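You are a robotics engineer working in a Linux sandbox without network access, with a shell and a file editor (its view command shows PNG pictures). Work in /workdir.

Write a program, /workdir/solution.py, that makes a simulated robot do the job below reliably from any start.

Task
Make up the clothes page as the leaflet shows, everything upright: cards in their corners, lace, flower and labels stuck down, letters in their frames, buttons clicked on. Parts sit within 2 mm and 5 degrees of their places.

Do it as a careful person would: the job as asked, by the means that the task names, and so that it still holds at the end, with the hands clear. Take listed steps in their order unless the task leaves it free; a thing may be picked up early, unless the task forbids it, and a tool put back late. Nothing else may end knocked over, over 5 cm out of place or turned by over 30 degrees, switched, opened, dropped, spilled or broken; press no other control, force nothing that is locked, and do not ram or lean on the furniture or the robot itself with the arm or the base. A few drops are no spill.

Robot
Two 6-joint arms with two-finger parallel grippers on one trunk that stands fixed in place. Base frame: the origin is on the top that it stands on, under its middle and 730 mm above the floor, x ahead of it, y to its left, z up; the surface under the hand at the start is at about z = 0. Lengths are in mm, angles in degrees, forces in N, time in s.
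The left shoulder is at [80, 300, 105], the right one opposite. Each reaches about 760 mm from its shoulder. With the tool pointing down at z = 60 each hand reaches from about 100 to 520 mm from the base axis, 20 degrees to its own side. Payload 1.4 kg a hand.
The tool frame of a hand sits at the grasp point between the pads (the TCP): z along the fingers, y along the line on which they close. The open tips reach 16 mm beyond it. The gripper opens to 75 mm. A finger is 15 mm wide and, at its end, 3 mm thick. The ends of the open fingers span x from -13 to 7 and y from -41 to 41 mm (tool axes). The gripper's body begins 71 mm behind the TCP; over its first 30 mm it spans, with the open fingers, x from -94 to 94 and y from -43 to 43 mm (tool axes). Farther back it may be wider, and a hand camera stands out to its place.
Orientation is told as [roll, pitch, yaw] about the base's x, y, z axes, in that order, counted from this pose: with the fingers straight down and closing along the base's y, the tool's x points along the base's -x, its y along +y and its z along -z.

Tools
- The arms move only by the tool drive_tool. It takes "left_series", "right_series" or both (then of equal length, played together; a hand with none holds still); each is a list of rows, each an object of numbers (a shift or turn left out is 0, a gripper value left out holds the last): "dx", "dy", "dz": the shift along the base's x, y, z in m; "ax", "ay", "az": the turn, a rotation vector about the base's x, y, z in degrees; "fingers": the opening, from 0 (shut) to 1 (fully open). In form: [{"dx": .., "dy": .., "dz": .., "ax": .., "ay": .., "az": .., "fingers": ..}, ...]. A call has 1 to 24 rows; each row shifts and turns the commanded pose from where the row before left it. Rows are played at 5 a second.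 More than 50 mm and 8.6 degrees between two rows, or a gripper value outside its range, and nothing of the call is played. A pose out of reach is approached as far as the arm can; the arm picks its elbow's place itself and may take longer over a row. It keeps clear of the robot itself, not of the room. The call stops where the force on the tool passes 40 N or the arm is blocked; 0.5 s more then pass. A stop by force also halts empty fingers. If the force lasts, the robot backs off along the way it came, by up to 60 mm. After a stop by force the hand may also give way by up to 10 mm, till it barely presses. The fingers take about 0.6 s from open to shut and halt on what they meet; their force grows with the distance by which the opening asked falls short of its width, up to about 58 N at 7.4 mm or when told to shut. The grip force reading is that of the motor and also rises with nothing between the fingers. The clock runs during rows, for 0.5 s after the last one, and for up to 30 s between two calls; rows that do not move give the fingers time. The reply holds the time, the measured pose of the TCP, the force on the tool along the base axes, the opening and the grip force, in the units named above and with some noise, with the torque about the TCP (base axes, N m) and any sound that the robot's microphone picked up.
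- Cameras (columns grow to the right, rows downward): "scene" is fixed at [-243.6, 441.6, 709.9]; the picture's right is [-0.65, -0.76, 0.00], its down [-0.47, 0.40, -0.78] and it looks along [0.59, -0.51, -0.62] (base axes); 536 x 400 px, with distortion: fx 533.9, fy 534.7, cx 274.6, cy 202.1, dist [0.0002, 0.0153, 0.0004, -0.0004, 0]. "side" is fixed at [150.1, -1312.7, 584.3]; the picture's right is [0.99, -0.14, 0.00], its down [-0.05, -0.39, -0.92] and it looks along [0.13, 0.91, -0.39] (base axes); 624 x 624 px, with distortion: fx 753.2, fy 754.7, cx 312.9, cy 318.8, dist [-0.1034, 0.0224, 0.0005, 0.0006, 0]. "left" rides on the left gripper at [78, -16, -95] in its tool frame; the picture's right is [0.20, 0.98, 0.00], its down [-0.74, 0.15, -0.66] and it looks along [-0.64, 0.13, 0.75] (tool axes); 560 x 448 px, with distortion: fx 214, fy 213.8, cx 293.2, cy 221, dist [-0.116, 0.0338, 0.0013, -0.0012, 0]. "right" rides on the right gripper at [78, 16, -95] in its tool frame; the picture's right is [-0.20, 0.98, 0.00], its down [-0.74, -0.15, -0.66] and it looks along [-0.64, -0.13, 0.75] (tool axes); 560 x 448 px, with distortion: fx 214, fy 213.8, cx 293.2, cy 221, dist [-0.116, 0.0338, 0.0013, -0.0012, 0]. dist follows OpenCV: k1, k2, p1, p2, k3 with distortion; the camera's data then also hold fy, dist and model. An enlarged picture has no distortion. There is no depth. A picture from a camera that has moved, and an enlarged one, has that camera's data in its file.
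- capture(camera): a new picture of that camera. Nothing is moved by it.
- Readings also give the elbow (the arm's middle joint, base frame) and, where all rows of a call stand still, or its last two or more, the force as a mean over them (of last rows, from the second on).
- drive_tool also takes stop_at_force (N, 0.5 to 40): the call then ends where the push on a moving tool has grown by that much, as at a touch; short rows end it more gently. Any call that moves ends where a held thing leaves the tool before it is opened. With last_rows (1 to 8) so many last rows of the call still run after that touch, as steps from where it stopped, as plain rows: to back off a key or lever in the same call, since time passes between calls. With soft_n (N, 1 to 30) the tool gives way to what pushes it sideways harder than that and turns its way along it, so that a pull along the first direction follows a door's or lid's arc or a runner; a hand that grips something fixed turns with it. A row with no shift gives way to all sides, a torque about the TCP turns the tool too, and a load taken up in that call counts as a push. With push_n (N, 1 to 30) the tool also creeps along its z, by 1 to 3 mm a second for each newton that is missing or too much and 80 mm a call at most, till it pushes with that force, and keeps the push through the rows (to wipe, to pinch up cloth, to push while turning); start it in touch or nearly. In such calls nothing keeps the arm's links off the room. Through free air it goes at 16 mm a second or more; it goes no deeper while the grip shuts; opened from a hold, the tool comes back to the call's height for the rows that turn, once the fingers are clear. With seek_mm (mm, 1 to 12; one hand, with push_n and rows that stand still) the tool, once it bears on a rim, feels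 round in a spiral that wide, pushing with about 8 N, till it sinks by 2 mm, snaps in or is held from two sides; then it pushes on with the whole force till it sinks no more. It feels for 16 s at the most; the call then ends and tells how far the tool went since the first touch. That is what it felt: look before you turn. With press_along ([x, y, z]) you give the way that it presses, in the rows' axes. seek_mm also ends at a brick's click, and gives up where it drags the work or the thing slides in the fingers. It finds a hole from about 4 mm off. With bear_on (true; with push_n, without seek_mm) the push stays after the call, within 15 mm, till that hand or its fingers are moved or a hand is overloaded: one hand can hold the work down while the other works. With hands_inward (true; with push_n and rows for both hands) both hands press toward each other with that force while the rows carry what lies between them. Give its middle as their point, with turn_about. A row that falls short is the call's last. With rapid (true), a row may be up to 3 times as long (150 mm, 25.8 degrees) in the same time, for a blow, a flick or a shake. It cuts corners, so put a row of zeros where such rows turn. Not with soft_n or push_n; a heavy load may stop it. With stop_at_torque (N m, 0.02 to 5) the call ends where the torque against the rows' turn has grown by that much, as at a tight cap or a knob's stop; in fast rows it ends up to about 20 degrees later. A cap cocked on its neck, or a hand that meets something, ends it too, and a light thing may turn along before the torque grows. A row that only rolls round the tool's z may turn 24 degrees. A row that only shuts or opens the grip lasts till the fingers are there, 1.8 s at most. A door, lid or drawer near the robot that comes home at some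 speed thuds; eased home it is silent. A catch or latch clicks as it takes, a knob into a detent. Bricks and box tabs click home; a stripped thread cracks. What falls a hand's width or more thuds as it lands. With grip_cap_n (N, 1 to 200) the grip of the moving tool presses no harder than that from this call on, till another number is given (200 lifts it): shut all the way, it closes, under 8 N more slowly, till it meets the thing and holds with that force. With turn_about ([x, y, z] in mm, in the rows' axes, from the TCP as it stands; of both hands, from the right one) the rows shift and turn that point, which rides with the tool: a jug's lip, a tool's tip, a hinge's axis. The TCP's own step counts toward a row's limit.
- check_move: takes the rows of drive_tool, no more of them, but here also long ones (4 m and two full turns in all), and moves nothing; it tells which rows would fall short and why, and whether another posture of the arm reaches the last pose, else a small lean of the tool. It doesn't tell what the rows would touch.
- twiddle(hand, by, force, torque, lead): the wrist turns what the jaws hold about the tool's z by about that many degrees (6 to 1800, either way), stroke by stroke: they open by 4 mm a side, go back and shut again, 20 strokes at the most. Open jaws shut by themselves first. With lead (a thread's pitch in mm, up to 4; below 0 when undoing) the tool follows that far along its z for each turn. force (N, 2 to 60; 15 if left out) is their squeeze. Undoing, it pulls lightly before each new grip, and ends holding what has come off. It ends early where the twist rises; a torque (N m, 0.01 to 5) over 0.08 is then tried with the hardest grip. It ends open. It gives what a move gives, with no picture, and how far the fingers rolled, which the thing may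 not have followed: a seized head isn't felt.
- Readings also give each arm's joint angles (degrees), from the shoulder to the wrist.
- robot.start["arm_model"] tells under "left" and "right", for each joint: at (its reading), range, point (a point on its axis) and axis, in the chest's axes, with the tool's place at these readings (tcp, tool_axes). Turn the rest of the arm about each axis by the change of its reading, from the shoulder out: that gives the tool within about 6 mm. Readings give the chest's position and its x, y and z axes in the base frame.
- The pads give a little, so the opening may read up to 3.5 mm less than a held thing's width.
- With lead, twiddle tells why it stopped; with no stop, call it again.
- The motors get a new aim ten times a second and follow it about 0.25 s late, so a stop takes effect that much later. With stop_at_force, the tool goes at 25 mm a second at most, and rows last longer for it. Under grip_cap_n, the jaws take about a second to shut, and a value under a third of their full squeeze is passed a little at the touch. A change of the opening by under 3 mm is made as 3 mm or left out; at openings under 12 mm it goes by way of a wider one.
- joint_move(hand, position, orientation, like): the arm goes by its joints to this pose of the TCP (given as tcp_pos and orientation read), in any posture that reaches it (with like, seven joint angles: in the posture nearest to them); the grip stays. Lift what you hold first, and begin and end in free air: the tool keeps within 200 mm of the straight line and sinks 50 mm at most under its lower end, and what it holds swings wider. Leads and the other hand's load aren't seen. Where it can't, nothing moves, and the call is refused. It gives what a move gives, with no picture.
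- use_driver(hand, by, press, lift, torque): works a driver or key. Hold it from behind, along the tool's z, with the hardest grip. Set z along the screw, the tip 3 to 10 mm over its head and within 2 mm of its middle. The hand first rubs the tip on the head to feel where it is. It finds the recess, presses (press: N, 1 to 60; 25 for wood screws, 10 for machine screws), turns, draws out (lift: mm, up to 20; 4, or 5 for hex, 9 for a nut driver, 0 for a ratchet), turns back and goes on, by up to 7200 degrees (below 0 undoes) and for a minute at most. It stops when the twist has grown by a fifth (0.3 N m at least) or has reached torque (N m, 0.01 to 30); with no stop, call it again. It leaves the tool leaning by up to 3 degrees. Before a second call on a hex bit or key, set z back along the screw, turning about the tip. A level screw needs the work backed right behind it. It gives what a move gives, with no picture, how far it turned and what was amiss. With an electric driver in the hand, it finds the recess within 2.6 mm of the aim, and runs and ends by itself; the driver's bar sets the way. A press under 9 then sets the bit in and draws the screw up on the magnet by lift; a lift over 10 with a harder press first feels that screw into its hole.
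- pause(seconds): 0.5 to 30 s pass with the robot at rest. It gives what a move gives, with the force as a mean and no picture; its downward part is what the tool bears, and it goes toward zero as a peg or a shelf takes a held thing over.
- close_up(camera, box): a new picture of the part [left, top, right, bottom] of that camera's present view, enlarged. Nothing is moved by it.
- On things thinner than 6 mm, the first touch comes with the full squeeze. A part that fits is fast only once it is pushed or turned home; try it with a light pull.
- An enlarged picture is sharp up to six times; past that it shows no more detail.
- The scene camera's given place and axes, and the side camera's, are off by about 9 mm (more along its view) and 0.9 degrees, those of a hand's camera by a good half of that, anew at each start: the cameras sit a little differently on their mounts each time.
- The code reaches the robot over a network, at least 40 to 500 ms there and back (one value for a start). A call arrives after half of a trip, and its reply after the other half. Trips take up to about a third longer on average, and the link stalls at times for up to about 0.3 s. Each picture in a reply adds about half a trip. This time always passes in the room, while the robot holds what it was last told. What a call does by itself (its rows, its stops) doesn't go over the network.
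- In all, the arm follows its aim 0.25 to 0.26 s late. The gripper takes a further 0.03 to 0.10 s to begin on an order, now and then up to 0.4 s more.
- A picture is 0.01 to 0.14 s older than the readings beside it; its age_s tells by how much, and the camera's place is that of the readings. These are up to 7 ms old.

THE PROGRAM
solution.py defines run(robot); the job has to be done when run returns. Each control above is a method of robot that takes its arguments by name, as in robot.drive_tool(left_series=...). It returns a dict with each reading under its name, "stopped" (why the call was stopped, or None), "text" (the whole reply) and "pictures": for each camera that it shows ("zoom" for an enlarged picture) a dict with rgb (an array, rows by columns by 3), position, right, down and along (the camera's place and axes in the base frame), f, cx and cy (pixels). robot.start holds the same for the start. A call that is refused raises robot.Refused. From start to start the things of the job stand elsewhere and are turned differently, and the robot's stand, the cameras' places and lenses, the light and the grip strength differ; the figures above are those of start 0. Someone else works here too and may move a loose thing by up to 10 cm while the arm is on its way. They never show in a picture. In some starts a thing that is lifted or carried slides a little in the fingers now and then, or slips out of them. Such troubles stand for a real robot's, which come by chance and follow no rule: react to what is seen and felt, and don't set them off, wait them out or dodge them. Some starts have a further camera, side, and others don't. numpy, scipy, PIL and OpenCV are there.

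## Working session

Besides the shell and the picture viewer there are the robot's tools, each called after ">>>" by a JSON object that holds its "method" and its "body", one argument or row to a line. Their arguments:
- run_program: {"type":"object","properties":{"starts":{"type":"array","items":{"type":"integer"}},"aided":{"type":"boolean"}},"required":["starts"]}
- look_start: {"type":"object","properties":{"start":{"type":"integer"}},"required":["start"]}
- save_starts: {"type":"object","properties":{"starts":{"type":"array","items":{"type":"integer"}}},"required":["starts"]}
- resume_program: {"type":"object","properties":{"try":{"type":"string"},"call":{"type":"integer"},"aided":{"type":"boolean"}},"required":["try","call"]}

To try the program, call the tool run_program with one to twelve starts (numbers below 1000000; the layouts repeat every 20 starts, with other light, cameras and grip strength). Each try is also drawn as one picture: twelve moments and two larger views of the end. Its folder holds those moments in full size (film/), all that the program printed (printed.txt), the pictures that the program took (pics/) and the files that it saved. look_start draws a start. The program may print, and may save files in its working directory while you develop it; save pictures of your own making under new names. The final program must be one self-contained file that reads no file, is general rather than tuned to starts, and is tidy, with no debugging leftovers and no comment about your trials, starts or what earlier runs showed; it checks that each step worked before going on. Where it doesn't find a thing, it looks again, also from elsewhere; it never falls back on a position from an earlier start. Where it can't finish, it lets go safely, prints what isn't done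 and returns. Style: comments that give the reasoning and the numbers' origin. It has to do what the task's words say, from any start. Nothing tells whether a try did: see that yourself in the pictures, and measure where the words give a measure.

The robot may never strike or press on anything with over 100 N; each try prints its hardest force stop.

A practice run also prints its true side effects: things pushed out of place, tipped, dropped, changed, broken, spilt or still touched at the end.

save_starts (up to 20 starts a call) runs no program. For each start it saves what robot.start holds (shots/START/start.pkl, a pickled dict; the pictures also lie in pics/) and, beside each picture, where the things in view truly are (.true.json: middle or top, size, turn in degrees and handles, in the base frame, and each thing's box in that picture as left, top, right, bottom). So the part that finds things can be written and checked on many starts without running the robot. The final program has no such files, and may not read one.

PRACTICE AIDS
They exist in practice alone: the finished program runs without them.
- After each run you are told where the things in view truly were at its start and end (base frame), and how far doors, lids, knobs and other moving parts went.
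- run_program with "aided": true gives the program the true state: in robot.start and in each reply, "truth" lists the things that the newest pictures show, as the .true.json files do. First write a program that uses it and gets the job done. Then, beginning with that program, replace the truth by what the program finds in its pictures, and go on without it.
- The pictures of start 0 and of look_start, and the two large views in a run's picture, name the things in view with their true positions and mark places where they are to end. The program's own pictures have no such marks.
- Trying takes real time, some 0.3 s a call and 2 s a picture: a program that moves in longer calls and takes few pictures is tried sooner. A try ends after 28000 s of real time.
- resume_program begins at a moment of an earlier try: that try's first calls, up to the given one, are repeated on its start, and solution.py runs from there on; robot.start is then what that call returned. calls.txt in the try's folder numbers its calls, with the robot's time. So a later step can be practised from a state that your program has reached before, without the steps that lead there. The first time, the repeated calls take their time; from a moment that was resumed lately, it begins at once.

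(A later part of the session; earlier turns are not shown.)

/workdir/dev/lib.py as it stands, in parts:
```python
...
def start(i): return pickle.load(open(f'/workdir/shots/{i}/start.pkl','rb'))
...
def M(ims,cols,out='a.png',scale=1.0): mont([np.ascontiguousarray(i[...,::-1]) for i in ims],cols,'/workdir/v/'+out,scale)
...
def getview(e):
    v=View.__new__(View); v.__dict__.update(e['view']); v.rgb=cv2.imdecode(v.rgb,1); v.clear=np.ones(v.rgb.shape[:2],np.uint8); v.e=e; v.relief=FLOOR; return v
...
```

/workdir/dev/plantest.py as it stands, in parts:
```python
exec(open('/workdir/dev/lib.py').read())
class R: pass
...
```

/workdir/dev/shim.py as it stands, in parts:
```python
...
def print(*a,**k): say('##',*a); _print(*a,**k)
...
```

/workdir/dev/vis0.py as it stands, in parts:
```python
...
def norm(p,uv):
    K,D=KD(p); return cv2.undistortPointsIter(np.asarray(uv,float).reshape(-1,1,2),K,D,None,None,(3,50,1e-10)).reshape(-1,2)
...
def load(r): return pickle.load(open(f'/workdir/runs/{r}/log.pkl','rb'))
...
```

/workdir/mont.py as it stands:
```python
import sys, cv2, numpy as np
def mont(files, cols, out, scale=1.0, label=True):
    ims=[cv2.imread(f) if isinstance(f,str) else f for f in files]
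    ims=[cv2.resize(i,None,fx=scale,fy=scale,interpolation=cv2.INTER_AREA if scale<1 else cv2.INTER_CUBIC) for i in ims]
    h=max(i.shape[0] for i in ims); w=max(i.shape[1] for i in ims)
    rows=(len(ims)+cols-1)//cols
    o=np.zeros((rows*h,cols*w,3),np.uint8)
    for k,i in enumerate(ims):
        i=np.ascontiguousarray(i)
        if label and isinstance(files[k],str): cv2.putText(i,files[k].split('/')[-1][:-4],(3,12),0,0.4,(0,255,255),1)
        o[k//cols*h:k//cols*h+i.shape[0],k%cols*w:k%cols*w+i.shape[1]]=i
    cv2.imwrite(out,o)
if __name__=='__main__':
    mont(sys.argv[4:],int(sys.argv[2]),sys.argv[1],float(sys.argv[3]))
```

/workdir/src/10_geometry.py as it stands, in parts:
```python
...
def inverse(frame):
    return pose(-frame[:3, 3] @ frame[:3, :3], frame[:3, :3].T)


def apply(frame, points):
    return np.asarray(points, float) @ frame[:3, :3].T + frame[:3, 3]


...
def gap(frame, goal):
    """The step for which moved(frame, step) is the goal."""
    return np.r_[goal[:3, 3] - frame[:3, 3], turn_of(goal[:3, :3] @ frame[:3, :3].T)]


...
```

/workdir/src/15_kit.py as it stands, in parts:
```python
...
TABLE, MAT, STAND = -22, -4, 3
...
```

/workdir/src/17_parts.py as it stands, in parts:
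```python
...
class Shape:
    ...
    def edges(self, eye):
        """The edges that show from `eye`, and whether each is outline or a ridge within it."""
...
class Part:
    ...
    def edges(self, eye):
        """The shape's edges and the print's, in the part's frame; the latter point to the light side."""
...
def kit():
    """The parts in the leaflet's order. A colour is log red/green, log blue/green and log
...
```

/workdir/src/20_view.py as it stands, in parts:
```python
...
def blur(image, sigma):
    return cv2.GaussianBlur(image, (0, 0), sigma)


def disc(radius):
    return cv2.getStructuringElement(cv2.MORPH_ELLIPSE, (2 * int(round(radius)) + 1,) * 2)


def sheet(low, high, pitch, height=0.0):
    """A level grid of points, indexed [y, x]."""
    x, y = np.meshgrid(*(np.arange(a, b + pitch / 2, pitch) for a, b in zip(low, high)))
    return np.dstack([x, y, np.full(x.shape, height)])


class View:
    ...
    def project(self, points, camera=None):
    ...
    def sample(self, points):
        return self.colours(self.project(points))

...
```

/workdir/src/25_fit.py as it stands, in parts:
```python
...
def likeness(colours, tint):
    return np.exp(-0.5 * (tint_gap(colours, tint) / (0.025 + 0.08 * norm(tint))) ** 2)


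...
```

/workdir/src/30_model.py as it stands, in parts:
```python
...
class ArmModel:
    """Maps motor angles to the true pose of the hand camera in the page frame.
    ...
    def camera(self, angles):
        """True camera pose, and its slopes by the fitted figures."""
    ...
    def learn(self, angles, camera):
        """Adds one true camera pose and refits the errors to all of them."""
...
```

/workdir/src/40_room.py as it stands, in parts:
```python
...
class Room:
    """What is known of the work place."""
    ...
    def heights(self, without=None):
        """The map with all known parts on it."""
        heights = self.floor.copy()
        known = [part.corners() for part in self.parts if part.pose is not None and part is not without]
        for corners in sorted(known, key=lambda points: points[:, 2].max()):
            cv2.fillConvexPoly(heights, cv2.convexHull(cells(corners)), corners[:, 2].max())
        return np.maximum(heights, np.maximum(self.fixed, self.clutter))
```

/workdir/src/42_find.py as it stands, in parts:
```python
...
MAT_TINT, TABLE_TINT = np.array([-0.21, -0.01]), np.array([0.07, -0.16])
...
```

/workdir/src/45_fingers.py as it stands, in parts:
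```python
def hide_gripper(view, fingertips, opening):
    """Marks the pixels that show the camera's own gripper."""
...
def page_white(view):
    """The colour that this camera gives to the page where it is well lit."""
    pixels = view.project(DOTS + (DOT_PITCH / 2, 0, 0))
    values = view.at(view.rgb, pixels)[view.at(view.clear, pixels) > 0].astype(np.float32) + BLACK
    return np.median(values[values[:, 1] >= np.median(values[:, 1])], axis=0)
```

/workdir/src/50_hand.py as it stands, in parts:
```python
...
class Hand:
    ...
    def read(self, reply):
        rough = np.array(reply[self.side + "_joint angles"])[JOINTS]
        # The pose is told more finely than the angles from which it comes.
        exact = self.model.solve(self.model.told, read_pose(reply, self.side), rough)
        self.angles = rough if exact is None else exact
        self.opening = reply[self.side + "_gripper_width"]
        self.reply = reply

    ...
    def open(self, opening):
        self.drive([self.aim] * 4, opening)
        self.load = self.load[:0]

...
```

```bash
cd /workdir; cut -c1-170 runs/011_start5/log.txt | sed 's/  */ /g' | head -150
```

```text
 1 text ["left joints allow a turn about the tool's z of: [130.0, -130.0]"] None
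 2 text ["right joints allow a turn about the tool's z of: [90.0, -150.0]"] None
 4 text ["right joints allow a turn about the tool's z of: [70.0, -170.0]"] None
 6 text ["right joints allow a turn about the tool's z of: [130.0, -110.0]"] None
 8 text ["right joints allow a turn about the tool's z of: [190.0, -50.0]"] None
 10 text ["right joints allow a turn about the tool's z of: [220.0, -20.0]"] None
 12 text ["right joints allow a turn about the tool's z of: [170.0, -70.0]"] None
 14 text ["right joints allow a turn about the tool's z of: [110.0, -130.0]"] None
 16 text ["right joints allow a turn about the tool's z of: [30.0, -210.0]"] None
 18 text ["right joints allow a turn about the tool's z of: [10.0, -230.0]"] None
 20 text ["right joints allow a turn about the tool's z of: [70.0, -170.0]"] None
 22 text ["right joints allow a turn about the tool's z of: [70.0, -170.0]"] None
 23 cal right 10 [ 281.4 -305.3]
 24 text ["right joints allow a turn about the tool's z of: [120.0, -130.0]"] None
 25 text ["left joints allow a turn about the tool's z of: [160.0, -80.0]"] None
 27 text ["left joints allow a turn about the tool's z of: [170.0, -70.0]"] None
 29 text ["left joints allow a turn about the tool's z of: [100.0, -140.0]"] None
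 31 text ["left joints allow a turn about the tool's z of: [50.0, -180.0]"] None
 33 text ["left joints allow a turn about the tool's z of: [20.0, -220.0]"] None
 35 text ["left joints allow a turn about the tool's z of: [70.0, -170.0]"] None
 37 text ["left joints allow a turn about the tool's z of: [120.0, -110.0]"] None
 39 text ["left joints allow a turn about the tool's z of: [200.0, -40.0]"] None
 41 text ["left joints allow a turn about the tool's z of: [60.0, -10.0]"] None
 43 text ["left joints allow a turn about the tool's z of: [170.0, -70.0]"] None
 45 text ["left joints allow a turn about the tool's z of: [170.0, -70.0]"] None
 46 cal left 10 [-329.1 -277.5]
 47 text ["left joints allow a turn about the tool's z of: [140.0, -100.0]"] None
 49 id outfit card [-213.5 122. 0. ] 12 -> [-209.7 117.4 5.7 0.6 0. 0. ] True dots 0
 50 text ["left joints allow a turn about the tool's z of: [150.0, -90.0]"] None
 52 id style card [-207.5 20. 0. ] 12 -> [-205.6 15.7 5.6 -0.1 -0.2 -0. ] True dots 0
 53 id lace [-314. -79. 0.] 12 -> [-309.5 -79.3 5. 0. -0.1 0. ] True dots 0
 54 id flower [-203. -86.5 0. ] 8 -> [-194.6 -79.3 11. -0. -0. 0. ] True dots 0
 55 text ["left joints allow a turn about the tool's z of: [170.0, -80.0]"] None
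 57 id button 1 [ -39.5 -106.5 0. ] 8 -> None False dots 34
 58 text ["left joints allow a turn about the tool's z of: [100.0, -160.0]"] None
 60 text ["left joints allow a turn about the tool's z of: [100.0, -140.0]"] None
 62 id brands card [-329.5 127.5 0. ] 12 -> [-330.1 120.5 5.7 0.6 -0.1 -0.9] True dots 0
 63 id floral card [-329.5 22.5 0. ] 12 -> [-330.4 18.7 5.7 0.4 -0.1 -0.4] True dots 0
 64 text ["left joints allow a turn about the tool's z of: [110.0, -130.0]"] None
 66 text ["left joints allow a turn about the tool's z of: [120.0, -140.0]"] None
 67 text ["right joints allow a turn about the tool's z of: [90.0, -150.0]"] None
 69 id grey label [267. 0.5 0. ] 12 -> [260.6 0.7 6. -0. -0. -0.4] True dots 0
 70 id letter C [231. 170. 0.] 8 -> [ 230.8 168.5 2. 0. 0. -142.6] True dots 0
 71 id letter H [244.5 96.5 0. ] 8 -> [246.6 100. 2. 0. -0. -9.7] True dots 0
 72 id letter T [175.5 30.5 0. ] 8 -> [178.2 31.6 2. 0. 0. -55.7] True dots 0
 73 id letter E [175.5 66.5 0. ] 8 -> [177.2 70.8 2. -0. 0. -16.1] True dots 0
 74 text ["right joints allow a turn about the tool's z of: [90.0, -150.0]"] None
 76 text ["right joints allow a turn about the tool's z of: [70.0, -160.0]"] None
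 78 id button 1 [ 207. -102. 0.] 8 -> [ 205.7 -104. 1. 0. 0. 2.4] True dots 0
 79 id button 2 [ 160.5 -114. 0. ] 8 -> [ 159.8 -115.1 1. -0. -0. 4. ] True dots 0
 80 id button 3 [ 315. -156. 0.] 8 -> [ 328.2 -152.5 -17. 0. 0. -6.9] True dots 0
 81 id button 4 [ -40.5 -108. 0. ] 8 -> None False dots 28
 82 text ["right joints allow a turn about the tool's z of: [160.0, -100.0]"] None
 84 id red label [342.5 10.5 0. ] 12 -> [347.7 6.2 6. 0. -0.1 1.2] True dots 0
 85 id button 4 [345.5 -73.5 0. ] 8 -> [346. -75.6 1. -0. -0.1 -0.1] True dots 0
 86 text ["right joints allow a turn about the tool's z of: [140.0, -110.0]"] None
 88 id black label [171.5 1.5 0. ] 12 -> [178.7 1.4 6. 0. -0.1 0.3] True dots 0
 89 id letter O [372.5 78. 0. ] 8 -> [ 371.3 78.3 2. 0. 0. -158.8] True dots 0
 90 id letter L [324.5 154.5 0. ] 8 -> [325.2 156.8 2. 0. -0.2 -5.7] True dots 0
 91 text ["right joints allow a turn about the tool's z of: [120.0, -110.0]"] None
 93 id letter S [387.5 114. 0. ] 8 -> [385.6 115.6 7.9 -0. -0. -59.5] True dots 0
 93 missing []
 94 text ["right joints allow a turn about the tool's z of: [120.0, -130.0]"] None
 95 text ["left joints allow a turn about the tool's z of: [220.0, -20.0]"] None
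 97 id outfit card [-209.7 117.4 5.7] 8 -> [-205.5 117.3 5.7 0.1 0.3 -0. ] True dots 0
 97 MOVE outfit card left tilt 0 0 idx 1 3 7 0 slack 6.0 6.0 final
 98 text ["left joints allow a turn about the tool's z of: [50.0, -180.0]"] None
 99 text ["left joints allow a turn about the tool's z of: [40.0, -200.0]"] None
 100 text ["left joints allow a turn about the tool's z of: [40.0, -200.0]"] None
 102 text ["left joints allow a turn about the tool's z of: [40.0, -200.0]"] None
 103 text ["left joints allow a turn about the tool's z of: [40.0, -200.0]"] None
 103 shut 56.6 13.4
 105 text ["left joints allow a turn about the tool's z of: [40.0, -200.0]"] None
 106 text ["left joints allow a turn about the tool's z of: [60.0, -170.0]"] None
 107 watch [-2.3 -0.6 38.7 -0. -0.1 0. ] dots 84
 108 text ["left joints allow a turn about the tool's z of: [60.0, -170.0]"] None
 109 watch [ 1.3 -1.1 11.9 0.2 -0. -0.1] dots 46
 110 text ["left joints allow a turn about the tool's z of: [60.0, -170.0]"] None
 111 watch [ 0.9 0.6 5.2 0.3 -0.4 -0.1] dots 42
 112 text ["left joints allow a turn about the tool's z of: [60.0, -170.0]"] None
 112 lower 9.2 F [-1.21, 0.4, 2.43] at [-57.5 25.8 0. ]
 113 text ["left joints allow a turn about the tool's z of: [60.0, -170.0]"] None
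 113 press 3 F [-1.81, 0.4, 6.28] at [-57.2 25.7 -0.4]
 114 text ["left joints allow a turn about the tool's z of: [60.0, -170.0]"] None
 114 press -2 F [-0.25, 0.04, 0.5] at [-57.8 26. 0.3]
 115 watch [ 0.1 -0.1 0.5 -0.5 0.3 -0.1] dots 38
 116 text ["left joints allow a turn about the tool's z of: [60.0, -170.0]"] None
 117 text ["left joints allow a turn about the tool's z of: [60.0, -170.0]"] None
 118 text ["left joints allow a turn about the tool's z of: [150.0, -90.0]"] None
 120 id outfit card [-56.9 24.6 3.1] 8 -> [-57.5 25.5 2.5 -0.1 0. 0. ] True dots 57
 120 PLACED outfit card [-0.5 -0.5 -0. -0.1 0. 0. ] t 121.7
 121 text ["left joints allow a turn about the tool's z of: [110.0, -130.0]"] None
 123 id floral card [-330.4 18.7 5.7] 8 -> [-333. 18.8 5.6 0.3 0.1 0.3] True dots 0
 123 MOVE floral card left tilt 10 10 idx 1 3 9 0 slack 6.0 6.0 final
 124 text ["left joints allow a turn about the tool's z of: [20.0, -220.0]"] None
 125 text ["left joints allow a turn about the tool's z of: [20.0, -220.0]"] None
 126 track [ 2.7 -0.5 -0. 0.1 0.1 0.3]
 127 text ["left joints allow a turn about the tool's z of: [20.0, -220.0]"] None
 128 text ["left joints allow a turn about the tool's z of: [20.0, -220.0]"] None
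 129 text ["left joints allow a turn about the tool's z of: [20.0, -220.0]"] None
 129 shut 56.6 14.0
 131 text ["left joints allow a turn about the tool's z of: [20.0, -220.0]"] None
 132 text ["left joints allow a turn about the tool's z of: [70.0, -170.0]"] None
 133 watch [-2.2 1.8 37. 0.1 0.5 0.2] dots 65
 134 text ["left joints allow a turn about the tool's z of: [70.0, -170.0]"] None
 135 watch [ 0.4 -0.5 13.1 0. 0.1 -0.3] dots 42
 136 text ["left joints allow a turn about the tool's z of: [70.0, -170.0]"] None
 137 watch [-0.9 0.5 1.2 -0.1 0.1 -0.2] dots 45
 138 text ["left joints allow a turn about the tool's z of: [70.0, -170.0]"] None
 139 watch [ 0.9 0.5 4.9 -0.1 -0.4 -0. ] dots 45
 140 text ["left joints allow a turn about the tool's z of: [70.0, -170.0]"] None
 141 watch [ 0.6 0.5 6.5 0.2 -0.2 0.1] dots 46
 142 text ["left joints allow a turn about the tool's z of: [70.0, -170.0]"] None
 142 lower 10.5 F [-0.88, 0.41, 1.92] at [30.2 25.7 1.2]
 143 text ["left joints allow a turn about the tool's z of: [70.0, -170.0]"] None
 143 press 3 F [-0.78, 0.4, 3.98] at [30.2 25.4 0.8]
 144 text ["left joints allow a turn about the tool's z of: [70.0, -170.0]"] None
 144 press -2 F [0.27, -0.17, 0.11] at [30.6 25.9 1.6]
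 145 watch [ 0.2 0.7 0.5 -0.2 -0. 0.1] dots 46
 146 text ["left joints allow a turn about the tool's z of: [70.0, -170.0]"] None
 147 text ["left joints allow a turn about the tool's z of: [70.0, -170.0]"] None
 148 text ["left joints allow a turn about the tool's z of: [230.0, -10.0]"] None
 149 text ["left joints allow a turn about the tool's z of: [230.0, 0.0]"] None
 151 id floral card [29.2 26. 3.1] 8 -> [27.7 26.3 2.5 -0. -0.2 0.2] True dots 68
 151 PLACED floral card [-1.3 0.3 0. -0. -0.2 0.2] t 121.7
 152 text ["left joints allow a turn about the tool's z of: [130.0, -110.0]"] None
 154 id style card [-205.6 15.7 5.6] 8 -> [-206.6 18.6 5.6 -0.4 0. 0.1] True dots 0
 154 MOVE style card left tilt 0 0 idx 1 3 7 0 slack 6.0 6.0 final
 155 text ["left joints allow a turn about the tool's z of: [50.0, -190.0]"] None
 156 text ["left joints allow a turn about the tool's z of: [50.0, -200.0]"] None
 157 track [ 0.7 -1.2 -0.1 0. 0.2 -0.1]
 158 text ["left joints allow a turn about the tool's z of: [50.0, -200.0]"] None
 159 text ["left joints allow a turn about the tool's z of: [50.0, -190.0]"] None
 160 text ["left joints allow a turn about the tool's z of: [50.0, -190.0]"] None
 160 shut 56.6 10.9
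 162 text ["left joints allow a turn about the tool's z of: [50.0, -190.0]"] None
 163 text ["left joints allow a turn about the tool's z of: [70.0, -170.0]"] None
 164 watch [-0.8 0.6 38.4 -0. 0.3 -0.3] dots 34
 165 text ["left joints allow a turn about the tool's z of: [70.0, -170.0]"] None
 166 watch [ 1.3 -0.7 14.4 0.2 -0.1 -0.3] dots 21
 167 text ["left joints allow a turn about the tool's z of: [70.0, -170.0]"] None
 168 watch [ 0.6 0.3 5.8 0.3 -0.1 -0. ] dots 16
 169 text ["left joints allow a turn about the tool's z of: [70.0, -170.0]"] None
 169 lower 9.8 F [-1.45, 0.18, 4.04] at [-57.8 -54.3 -0.1]
 170 text ["left joints allow a turn about the tool's z of: [70.0, -170.0]"] None
 170 press 3 F [-1.62, 0.24, 6.25] at [-57.6 -54.4 -0.4]
 171 text ["left joints allow a turn about the tool's z of: [70.0, -170.0]"] None
 171 press -2 F [-0.85, -0.04, 1.65] at [-58.1 -54.2 0.1]
 172 watch [-0.3 0.1 -0.1 -0.3 0.2 0.1] dots 13
 173 text ["left joints allow a turn about the tool's z of: [70.0, -170.0]"] None
```

```bash
cd /workdir && cat > lg <<'E'
#!/bin/sh
# usage: lg run from to [grep -v pattern]
grep -v "joints allow a turn about the tool's z of: [^'\"]*\"\] None" runs/$1/log.txt | sed "s/\"\(left\|right\) joints allow[^\"]*\"//; s/  */ /g; s/\[ /[/g; s/ \]/]/g; s/\.\([] ]\)/\1/g; s/-0\([] ]\)/0\1/g" | awk -v a=$2 -v b=$3 '$1>=a && $1<=b' | grep -Ev "${4:-zzzz}" | cut -c1-190
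E
chmod +x lg; ./lg 011_start5 174 340; echo; ./lg 011_start5 0 3000 | grep -E "PLACED|FAILED"
```

```text
 177 id style card [-57.5 -54.8 2.5] 8 -> [-57.4 -53.9 2.5 -0.2 0 0.3] True dots 42
 177 PLACED style card [-0.4 0.1 0 -0.2 0 0.3] t 121.7
 180 id brands card [-330.1 120.5 5.7] 8 -> [-333.6 118.2 5.5 0 0 0.1] True dots 0
 180 MOVE brands card left tilt 5 5 idx 1 3 8 0 slack 6.0 6.0 final
 184 track [3.7 0.8 0.1 0 -0.3 -0.2]
 187 shut 56.6 13.7
 188 track [-0.1 1.3 0.2 0.1 -0.3 -0.5]
 191 watch [-0.2 2.6 41 -0.1 -0.4 -0.9] dots 31
 193 watch [1.8 1.4 12.3 0.1 0 -0.2] dots 17
 195 watch [-0.7 0.9 2.1 0 0.1 0.1] dots 18
 197 watch [1.1 0.5 5 0 -0.4 -0.2] dots 24
 199 watch [0.4 0.9 5 0.4 -0.1 0] dots 19
 201 watch [0.9 0.1 6.2 0.1 -0.5 0.4] dots 22
 202 lower 10.2 F [-1.45, 0.87, 2.23] at [28.3 -54.9 0.7]
 203 press 3 F [-1.43, 0.97, 4.57] at [28.4 -55.1 0.4]
 204 press -2 F [-0.14, 0.09, 1.25] at [28.3 -54.8 1]
 205 watch [-0.3 0.4 1.2 -0.3 0.1 0.2] dots 18
 210 id brands card [28.5 -54.5 3.6] 8 -> None True dots 55
 212 id brands card [28.5 -54.5 3.6] 50 -> None True dots 72
 276 FAILED brands card None t 443.9
 340 FAILED brands card None t 582.9

 120 PLACED outfit card [-0.5 -0.5 0 -0.1 0 0] t 121.7
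 151 PLACED floral card [-1.3 0.3 0 0 -0.2 0.2] t 121.7
 177 PLACED style card [-0.4 0.1 0 -0.2 0 0.3] t 121.7
 276 FAILED brands card None t 443.9
 340 FAILED brands card None t 582.9
 426 FAILED lace None t 741.9
 522 FAILED lace None t 929.8
 591 PLACED letter C [0.1 -0.1 0 0 0 -0.1] t 1005.6
 755 PLACED letter L [0.5 0.2 0 0 0 0] t 1365.7
 881 FAILED letter O [-219 -125.5 -1.7 4.9 24.7 -20.7] t 1590.8
 909 PLACED letter T [-0.5 -0.6 0 0.1 0 0.9] t 1668.1
1079 FAILED letter H [127.8 -156.8 -6.8 0.5 -0.9 -60.4] t 1959.1
1119 PLACED letter E [0.2 0.2 0 0 0 -0.3] t 2023.6
1204 PLACED letter S [0.3 0.1 0.2 0.4 -0.6 0.2] t 2170.9
1254 PLACED letter O [0.7 -0.4 0 0.2 -0.1 -0.8] t 2175.9
1376 FAILED letter H [126.6 -156.8 -6.4 0 -0.7 -60.2] t 2492.0
1587 FAILED button 1 [112.8 -135.4 -1 -8.1 -123.5 123.3] t 2836.0
1769 FAILED button 2 [112.4 -82.3 -0.8 24.7 -14.2 -25.3] t 3145.8
1832 FAILED button 3 [243.5 -114.7 -21.9 0 -0.1 -3.5] t 3292.2
1882 FAILED button 4 [259.6 -6.5 -4 0 -0.1 -1.8] t 3382.1
```

```bash
cd /workdir && ./lg 011_start5 341 375; echo ...; ./lg 011_start5 523 700 "id .*None"
```

```text
 343 id lace [-309.5 -79.3 5] 8 -> [-310.9 -76.8 5 0 0 -0.3] True dots 0
 343 MOVE lace left tilt 10 10 idx 1 3 9 0 slack 6.0 6.0 final
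 350 shut 19.3 14.4
 351 track None
 354 track None
 354 track None
 358 lower 6.8 F [-0.73, -0.76, 1.66] at [-309.3 -78.3 4.2]
 360 ## lace: it can't be made out between the fingers
 363 id lace [-310.4 -78.6 3.9] 8 -> None True dots 0
 365 id lace [-311.4 -75.6 0] 12 -> None True dots 0
 366 id lace [-310.4 -78.6 3.9] 50 -> None True dots 0
 369 id lace [-308.4 -78.6 0] 12 -> None True dots 0
 374 id lace [-307 -79.5 0] 12 -> None True dots 0
...
 526 id letter C [230.8 168.5 2] 8 -> [233.4 169.8 2 0 0.1 -142.8] True dots 0
 526 MOVE letter C right tilt 25 25 idx 0 1 5 2 slack 6.0 6.0 final
 529 track [5.6 1.8 0.1 0 -0.1 3]
 536 shut 17.1 25.7
 537 track [0.1 -0.6 0.1 2.2 -2.1 0]
 540 watch [2.2 3.4 37.2 -0.1 2.9 -0.7] dots 0
 542 watch [0.2 2.1 14.9 0.4 0.4 -0.1] dots 0
 544 watch [-1 1.7 4.8 0.5 0.6 0.3] dots 0
 546 watch [0.3 0.4 6.2 0.3 0.1 0] dots 0
 548 watch [-0.4 -0.9 4.9 0.2 0.1 0] dots 0
 550 watch [-0.4 1 5.6 0.5 0.2 0] dots 0
 552 watch [-0.8 0.6 6.7 0.2 0.2 0.2] dots 0
 553 lower 10.7 F [0.12, 0.03, 3.1] at [-74.2 79.4 7.5]
 554 press 3 F [-0.61, -0.7, 5.82] at [-73.8 79.4 7.2]
 555 press -2 F [0.07, -0.18, 2.49] at [-74.7 79.7 7.3]
 556 watch [-0.4 0.4 1.3 -0.4 0.3 0.2] dots 0
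 562 id letter C [-75.9 80.9 7.8] 8 -> [-68.2 76.9 8.5 0 -0.1 0.3] True dots 0
 562 MOVE letter C left tilt 5 5 idx 1 3 1 1 slack 6.0 6.0 final
 573 shut 17.1 25.4
 577 watch [3.5 -2.9 25.9 -0.3 0.4 -0.1] dots 15
 579 watch [-0.2 -0.3 12.7 0.1 0.1 0.2] dots 9
 581 watch [0.3 0.5 3.7 0.4 -0.2 0] dots 8
 582 lower 7.7 F [-0.41, -0.15, 1.84] at [-73.5 79.9 3.9]
 583 press 3 F [-0.94, 0.06, 4.94] at [-73.5 79.8 3.5]
 584 press -2 F [-0.76, 0.24, 0.05] at [-74 80 4.3]
 585 watch [-0.2 0.1 0.1 -0.4 -0.1 -0.3] dots 0
 591 id letter C [-74.7 80.9 5.7] 8 -> [-74.9 79.9 6 0 0 -0.1] True dots 9
 591 PLACED letter C [0.1 -0.1 0 0 0 -0.1] t 1005.6
 595 id letter L [325.2 156.8 2] 8 -> [328.3 151.9 2 0 0 -2] True dots 0
 595 MOVE letter L right tilt 10 10 idx 0 0 2 0 slack 6.0 6.0 [151.4 -75.3 2]
 598 track [0.2 5.5 0.1 0 0 1.3]
 606 ## letter L: the right hand does not get to its place
 609 id letter L [328.5 157.4 2.1] 8 -> [330 150.7 2 0 0 -4.8] True dots 0
 609 MOVE letter L right tilt 20 20 idx 0 1 4 1 slack 6.0 6.0 final
 613 track None
 615 ## letter L: it is not where it was seen
 618 id letter L [330 150.7 2] 8 -> [324.8 153.1 7.1 0 0 -3.7] True dots 0
 618 MOVE letter L right tilt 10 10 idx 0 0 2 0 slack 6.0 6.0 [151.4 -75.3 2]
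 621 track [2.9 0.4 0 0 -0.1 -0.6]
 625 shut 17.4 25.8
 630 lower 7.6 F [-1.06, -0.43, 3.62] at [152.1 -75.7 -1.9]
 635 id letter L [152.8 -77 1.4] 8 -> [152.3 -78 2 0 0 29.4] True dots 0
 636 MOVE letter L left tilt 20 20 idx 1 3 4 1 slack 6.0 6.0 final
 643 shut 17.1 26.5
 647 watch [1.2 -1.7 23.3 -0.8 0.7 0.8] dots 34
 649 watch [1 0.4 13.8 0.4 -0.5 0.1] dots 26
 651 track None
 651 track [-6.5 0.5 -6.4 0.1 4.1 0.1]
 651 watch [-6.2 0.9 -1.9 0.4 3.8 0] dots 11
 653 track None
 653 track [-13.5 0.6 -6 0.5 33.7 0.3]
 653 watch [-13.2 0.6 -4 0.6 33.5 0.2] dots 18
 655 track None
 655 track None
 659 lower 6.5 F [0.14, -0.91, 0.51] at [150.4 -77.6 18.6]
 661 ## letter L: it can't be made out between the fingers
 664 id letter L [152.3 -74.5 0] 8 -> [151.1 -80.2 2 -0.1 0 26.4] True dots 0
 664 MOVE letter L left tilt 20 20 idx 1 3 4 1 slack 6.0 6.0 final
 671 shut 17.1 31.1
 675 watch [3 0.7 24 -0.3 0.8 0.2] dots 36
 677 watch [0.7 0.1 11.5 0.3 -0.4 -0.1] dots 25
 679 watch [0.8 0.3 5.9 0.4 -0.7 -0.1] dots 20
 681 watch [-0.4 0.5 6 0.4 -0.1 0.3] dots 18
 683 watch [0.6 -0.1 5.9 0.3 -0.2 0.2] dots 16
 684 lower 9.9 F [-0.81, 0.14, 2.62] at [-49.1 79.9 5]
 685 press 3 F [-0.29, -0.18, 5.7] at [-49.2 79.7 4.7]
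 686 press -2 F [-1.82, 1.15, 0.5] at [-48.9 80.2 5.4]
 687 track None
 687 track None
 691 lower 6.3 F [-0.32, 0.44, 0.54] at [149.7 -79.8 2]
 693 ## letter L: it can't be made out between the fingers
 696 id letter L [148.7 -80 0.7] 8 -> [148.8 -79.2 2 0 -0.1 24.7] True dots 0
 697 MOVE letter L right tilt 20 20 idx 0 1 4 1 slack 6.0 6.0 final
```

```bash
cd /workdir && cat >> dev/lib.py <<'E'
def stream(run):
    with open(f'/workdir/runs/{run}/log.pk','rb') as f:
        for _ in range(100000):
            try: yield pickle.load(f)
            except Exception: return
def replay(run,ns=None,pred=None):
    """yields (view, room, events) for pictures numbered ns"""
    P=kit(); room=Room(P); cur=None; ev=[]
    def make():
        v=getview(cur); hide_gripper(v,cur['tips'],cur['w']); v.n=cur['n']
        for p,F in zip(P,cur['poses']): p.pose=F
        v.part=None
        for e in ev:
            v.part=p=[p for p in P if p.name==e['part']][0]
            if e['marks'] is not None: p.marks=e['marks']
            p.top_known=e.get('top',True)
        v.relief=room.heights(v.part); return v,room,ev
    ok=lambda: cur is not None and (ns is None or cur['n'] in ns) and (pred is None or pred(cur,ev))
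    for e in stream(run):
        if e['kind']=='room': room.fixed,room.clutter=np.float32(e['fixed']),np.float32(e['clutter'])
        if e['kind'] in('rec','track'): ev.append(e)
        if e['kind']=='pic':
            if ok(): yield make()
            cur,ev=e,[]
            if ns is not None and e['n']>max(ns): return
    if ok(): yield make()
def shot(v,ev,w=420,gain=1.25):
    i=np.clip(v.rgb*gain,0,255).astype(np.uint8); k=w/i.shape[1]; i=cv2.resize(i,None,fx=k,fy=k,interpolation=cv2.INTER_AREA)
    for e in ev[-1:]:
        F=e['out'] if e['out'] is not None else e['args'][0] if e['kind']=='track' else None
        if F is not None:
            p,r=v.part.edges(apply(inverse(F),v.camera[:3,3]))
            for q in (v.project(apply(F,p[:,0]))+.5)*k-.5:
                x,y=np.int32(np.round(q))
                if 0<=x<i.shape[1] and 0<=y<i.shape[0]: i[y,x]=(255,255,0) if e['out'] is not None else (255,0,0)
    cv2.putText(i,f'{v.n} {v.part.name if v.part else ""}',(2,12),0,.45,(0,255,255),1); return i
E
cat > sh <<'E'
#!/usr/bin/env python
# usage: sh run n n n [run n ...] [w=420] [c=3]
exec(open('/workdir/dev/lib.py').read())
A=[a for a in sys.argv[1:] if '=' not in a]; O=dict(a.split('=') for a in sys.argv[1:] if '=' in a); R={}
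for a in A:
    if '_' in a: r=R.setdefault(a,[])
    else: r.append(int(a))
M([shot(v,ev,int(O.get('w',420)),float(O.get('g',1.25))) for run,ns in R.items() for v,room,ev in replay(run,ns)],int(O.get('c',3)))
E
mv sh show; chmod +x show; ./show 011_start5 180 205 210 212 151 93
```

```text
(no output)
```

View /workdir/v/a.png

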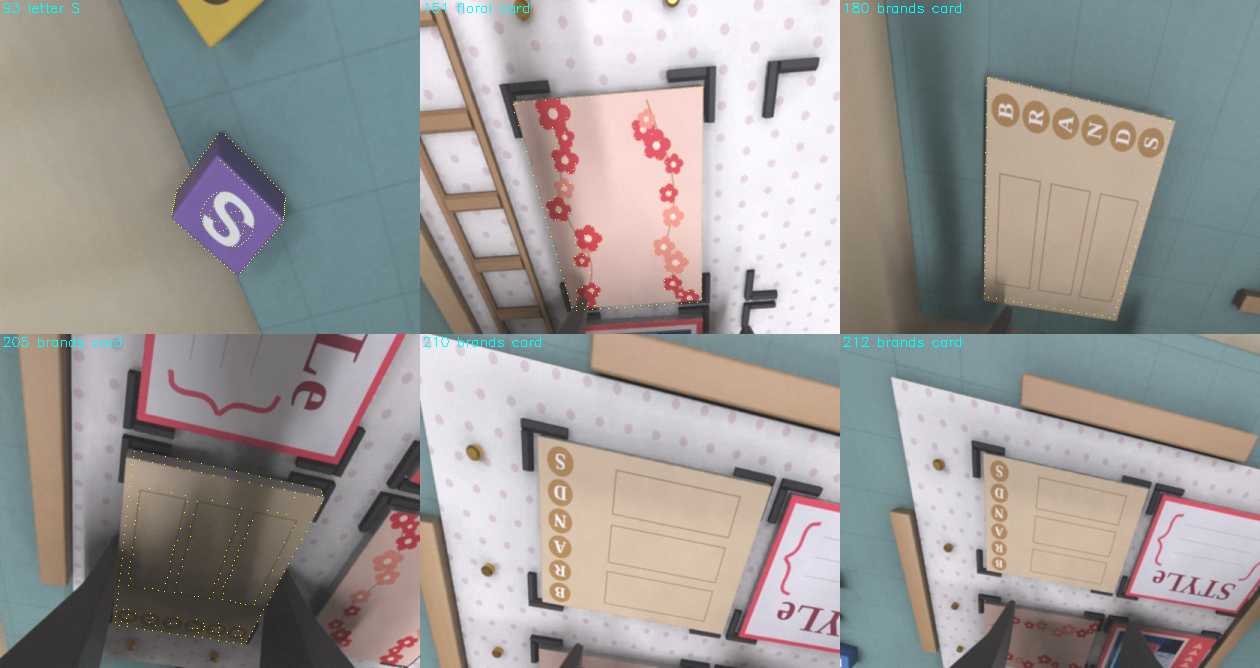

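```bash
cd /workdir && cat > /tmp/c.py <<'E'
exec(open('/workdir/dev/lib.py').read())
for run in ('011_start5','011_start0'):
    S=pickle.load(open(f'runs/{run}/start.pkl','rb')); m={s:ArmModel(S,s) for s in('left','right')}
    for v,room,ev in replay(run,range(47)):
        e=v.e; mm=m[e['side']]; c=mm.camera(e['q'])[0]
        if e['side']=='right' : print(run,v.n,v.dots,gap(c,v.camera))
        if v.dots>30 and v.n not in(23,46): mm.learn(e['q'],v.camera)
    for s in m: print(s,m[s].errors, [round(norm(gap(m[s].camera(q)[0],c)[:3]),1) for q,c in m[s].sightings])
E
timeout 100 python /tmp/c.py | sed 's/np.float64//g'; ./show 011_start5 343 351 354 363 649 651 653 655 687; ./lg 011_start0 0 3000 | grep -E "PLACED|FAILED|cal"; ./lg 011_start0 0 3000 | grep -E -m3 -B3 "fell short"
```

```text
011_start5 3 260 [ 20.86 -16.02 -12.14   5.24   3.8    3.17]
011_start5 5 250 [ 1.71  1.1  -1.66 -0.14  0.14 -0.09]
011_start5 7 237 [-1.6  -0.29 -0.65  0.33  0.1   0.17]
011_start5 9 191 [-0.91  0.46  0.3  -0.04 -0.09  0.26]
011_start5 11 204 [ 0.05  0.99 -0.25 -0.34  0.02 -0.13]
011_start5 13 120 [ 0.31  1.17 -0.3   0.2   0.16 -0.11]
011_start5 15 248 [ 1.21 -0.23  0.05  0.03  0.15  0.03]
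011_start5 17 250 [-0.21 -1.15 -0.1   0.11  0.16  0.26]
011_start5 19 220 [-0.43  0.4  -0.25  0.03  0.12 -0.09]
011_start5 21 245 [-0.38  0.34 -0.02  0.03 -0.01 -0.13]
011_start5 23 49 [-0.05 -1.03 -0.12  0.07 -0.14  0.17]
left [14.92 -5.88 -6.83 -0.24  1.15  0.34 -0.06 -0.85 -0.31 -0.01 -2.34  6.16 -0.35 -0.13 -1.18 -4.25 -3.14 -0.08  0.18 -0.11] [(0.2), (0.8), (0.6), (0.7), (0.8), (0.6), (0.3), (1.4), (0.4), (0.3)]
right [ 27.31 -33.77  -4.86  -0.61  -1.17  -0.41   0.3   -1.2   -0.42  -5.98  -0.57  -3.16  -0.32   0.01  -0.14   1.32   6.34  -0.12   0.06  -0.09] [(0.4), (0.4), (0.9), (0.6), (0.7), (0.6), (0.5), (1.0), (0.4), (0.4)]
011_start0 3 257 [-13.71  -0.99   5.1   -3.72  -1.25   0.21]
011_start0 5 249 [-0.26 -0.26 -0.23  0.02 -0.12 -0.01]
011_start0 7 264 [ 0.18  1.35 -0.67 -0.17 -0.32  0.36]
011_start0 9 247 [-0.85  1.57 -0.19 -0.05 -0.12  0.26]
011_start0 11 223 [ 0.2   0.5   0.55 -0.02  0.12 -0.21]
011_start0 13 237 [-0.46  0.85  0.21  0.26  0.07 -0.09]
011_start0 15 276 [-0.75  0.75 -1.07  0.19  0.17  0.13]
011_start0 17 246 [-0.54 -0.89  0.67 -0.03  0.05  0.25]
011_start0 19 258 [-0.15  0.37  0.48 -0.06 -0.   -0.03]
011_start0 21 256 [-0.02  0.22 -0.37 -0.07 -0.05 -0.12]
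011_start0 23 63 [-0.62 -0.68  0.43  0.11  0.02  0.17]
left [-28.16  14.57 -11.63   0.25   1.55   0.73  -0.44  -0.56   0.39   3.92  -2.86   1.56  -0.38  -0.21  -1.44   0.45  -2.14   0.45   0.21   0.16] [(1.0), (0.9), (1.1), (0.9), (0.8), (0.5), (0.4), (1.5), (0.7), (0.6)]
right [-25.19  11.76  -6.15  -0.26  -0.73  -0.31  -0.28  -0.99   0.64   3.58  -1.29  -1.05  -0.28  -0.03  -4.02  -2.66  -3.01   0.06   0.19   0.26] [(0.6), (0.7), (0.7), (0.6), (0.8), (0.4), (0.4), (1.1), (0.5), (0.4)]
 23 cal right 10 [229.2 -259.7]
 46 cal left 10 [-372.2 -259.7]
 137 PLACED outfit card [-0.8 -0.1 0 -0.2 -0.1 0.1] t 131.0
 194 PLACED floral card [-0.4 -0.5 0 -0.2 -0.1 0.1] t 131.0
 227 PLACED style card [0.3 0.4 0 0 0 0.1] t 131.0
 451 FAILED brands card None t 806.5
 559 FAILED brands card None t 1030.4
 761 FAILED lace None t 1441.6
 868 FAILED lace None t 1661.0
1038 PLACED letter C [0.1 -0.2 0 0 0.1 -0.4] t 1812.1
1136 PLACED letter L [0.4 -0.1 0 0 0 -0.1] t 2146.7
1366 FAILED letter O [165.1 -78.6 -1 86.7 28.6 28.7] t 2561.2
1398 PLACED letter T [0 -0.5 0 0 0 -0.2] t 2610.1
1462 PLACED letter H [0.3 -0.4 0 0 0 0.3] t 2742.2
1487 PLACED letter E [0.4 -0.1 0 0 0 0.1] t 2781.3
1591 PLACED letter S [-0.2 -0.2 0 0 0 -0.3] t 2985.7
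1635 PLACED letter O [0.2 -0.4 0 0 -0.1 -0.5] t 3058.9
1921 FAILED button 1 [213.4 -41.9 11.4 -1.5 10.6 161.9] t 3546.7
 251 watch [-0.3 0 0.5 -0.5 0.1 0] dots 24
 256 id brands card [29.4 -55.3 3.6] 8 -> None True dots 47
 258 id brands card [29.4 -55.3 3.6] 50 -> None True dots 66
 308 ## brands card: the right arm fell short of its goal
 309 ## brands card: the right arm fell short of its goal
 358 ## brands card: the right arm fell short of its goal
```

View /workdir/v/a.png

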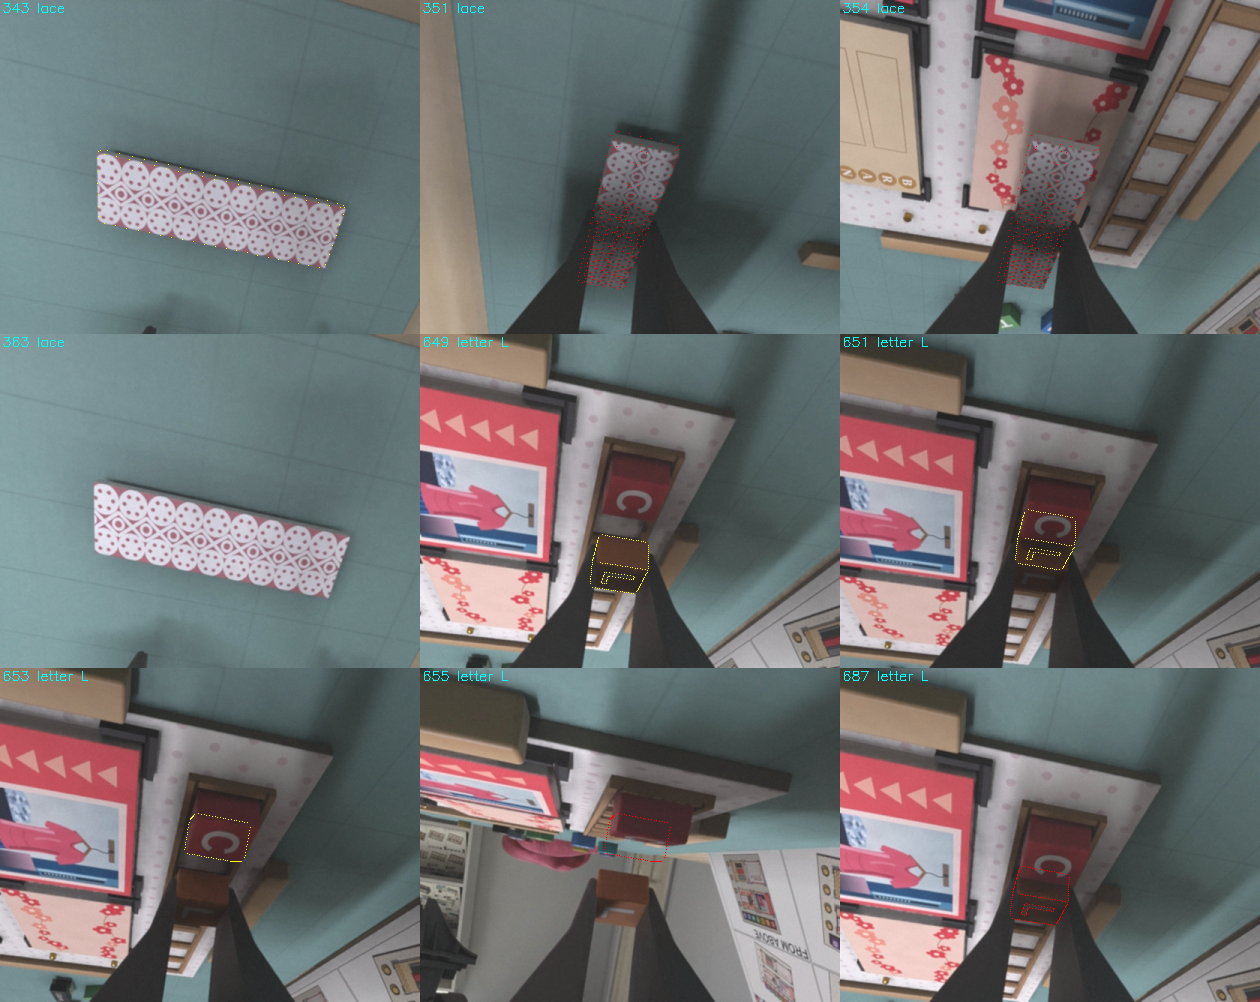

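```bash
cd /workdir && cat > /tmp/c.py <<'E'
exec(open('/workdir/dev/lib.py').read())
from scipy.signal import find_peaks
ims=[]
for run in ('011_start5','011_start0'):
    G=sheet((-260,-150),(260,190),.25,MAT); acc=np.zeros(G.shape[:2]); w=acc+1e-6
    for v,room,ev in replay(run,range(47)):
        if v.dots<100: continue
        v.white=page_white(v); c,seen=v.sample(G); g=c.mean(2); r=blur(g,1)-blur(g,8)
        ok=cv2.erode(np.uint8(seen&(likeness(blur(c,4),MAT_TINT)>.3)&(norm(G-v.camera[:3,3],axis=2)<260)),disc(12))>0
        acc+=r*ok; w+=ok
    for ax in (0,1):
        p=-acc.sum(ax)/w.sum(ax); co=G[0,:,0] if ax==0 else G[:,0,1]; k,_=find_peaks(p,.008,distance=20)
        print(run,ax,np.array([(co[i-3:i+4]*p[i-3:i+4].clip(0)).sum()/p[i-3:i+4].clip(0).sum() for i in k]),p[k].mean())
    ims.append(np.uint8(np.clip(128+1500*acc/w,0,255))[::-2,::2,None].repeat(3,2))
M(ims[:1],1)
E
timeout 300 python /tmp/c.py
```

```text
011_start5 0 [-174.56 -149.47  -74.94  -49.82  -24.76    0.41   24.71   74.94  100.05  150.22  174.55  199.83] 0.016186073900632546
011_start5 1 [-128.94 -104.14  -79.06  -54.3   -29.11   -4.3    20.82   46.     70.74  106.41  120.66  145.87] 0.014970152622433987
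011_start0 0 [-224.95 -199.85 -174.66 -149.49 -125.17  -74.93  -49.81  -24.7     0.39   24.69   49.76   74.92  100.09  150.3   174.67] 0.023863794000709128
011_start0 1 [-128.95 -104.19  -79.07  -54.29  -29.11   -4.34   20.83   46.01   70.76   95.59  120.71  145.94  170.8 ] 0.02506028636553818
```

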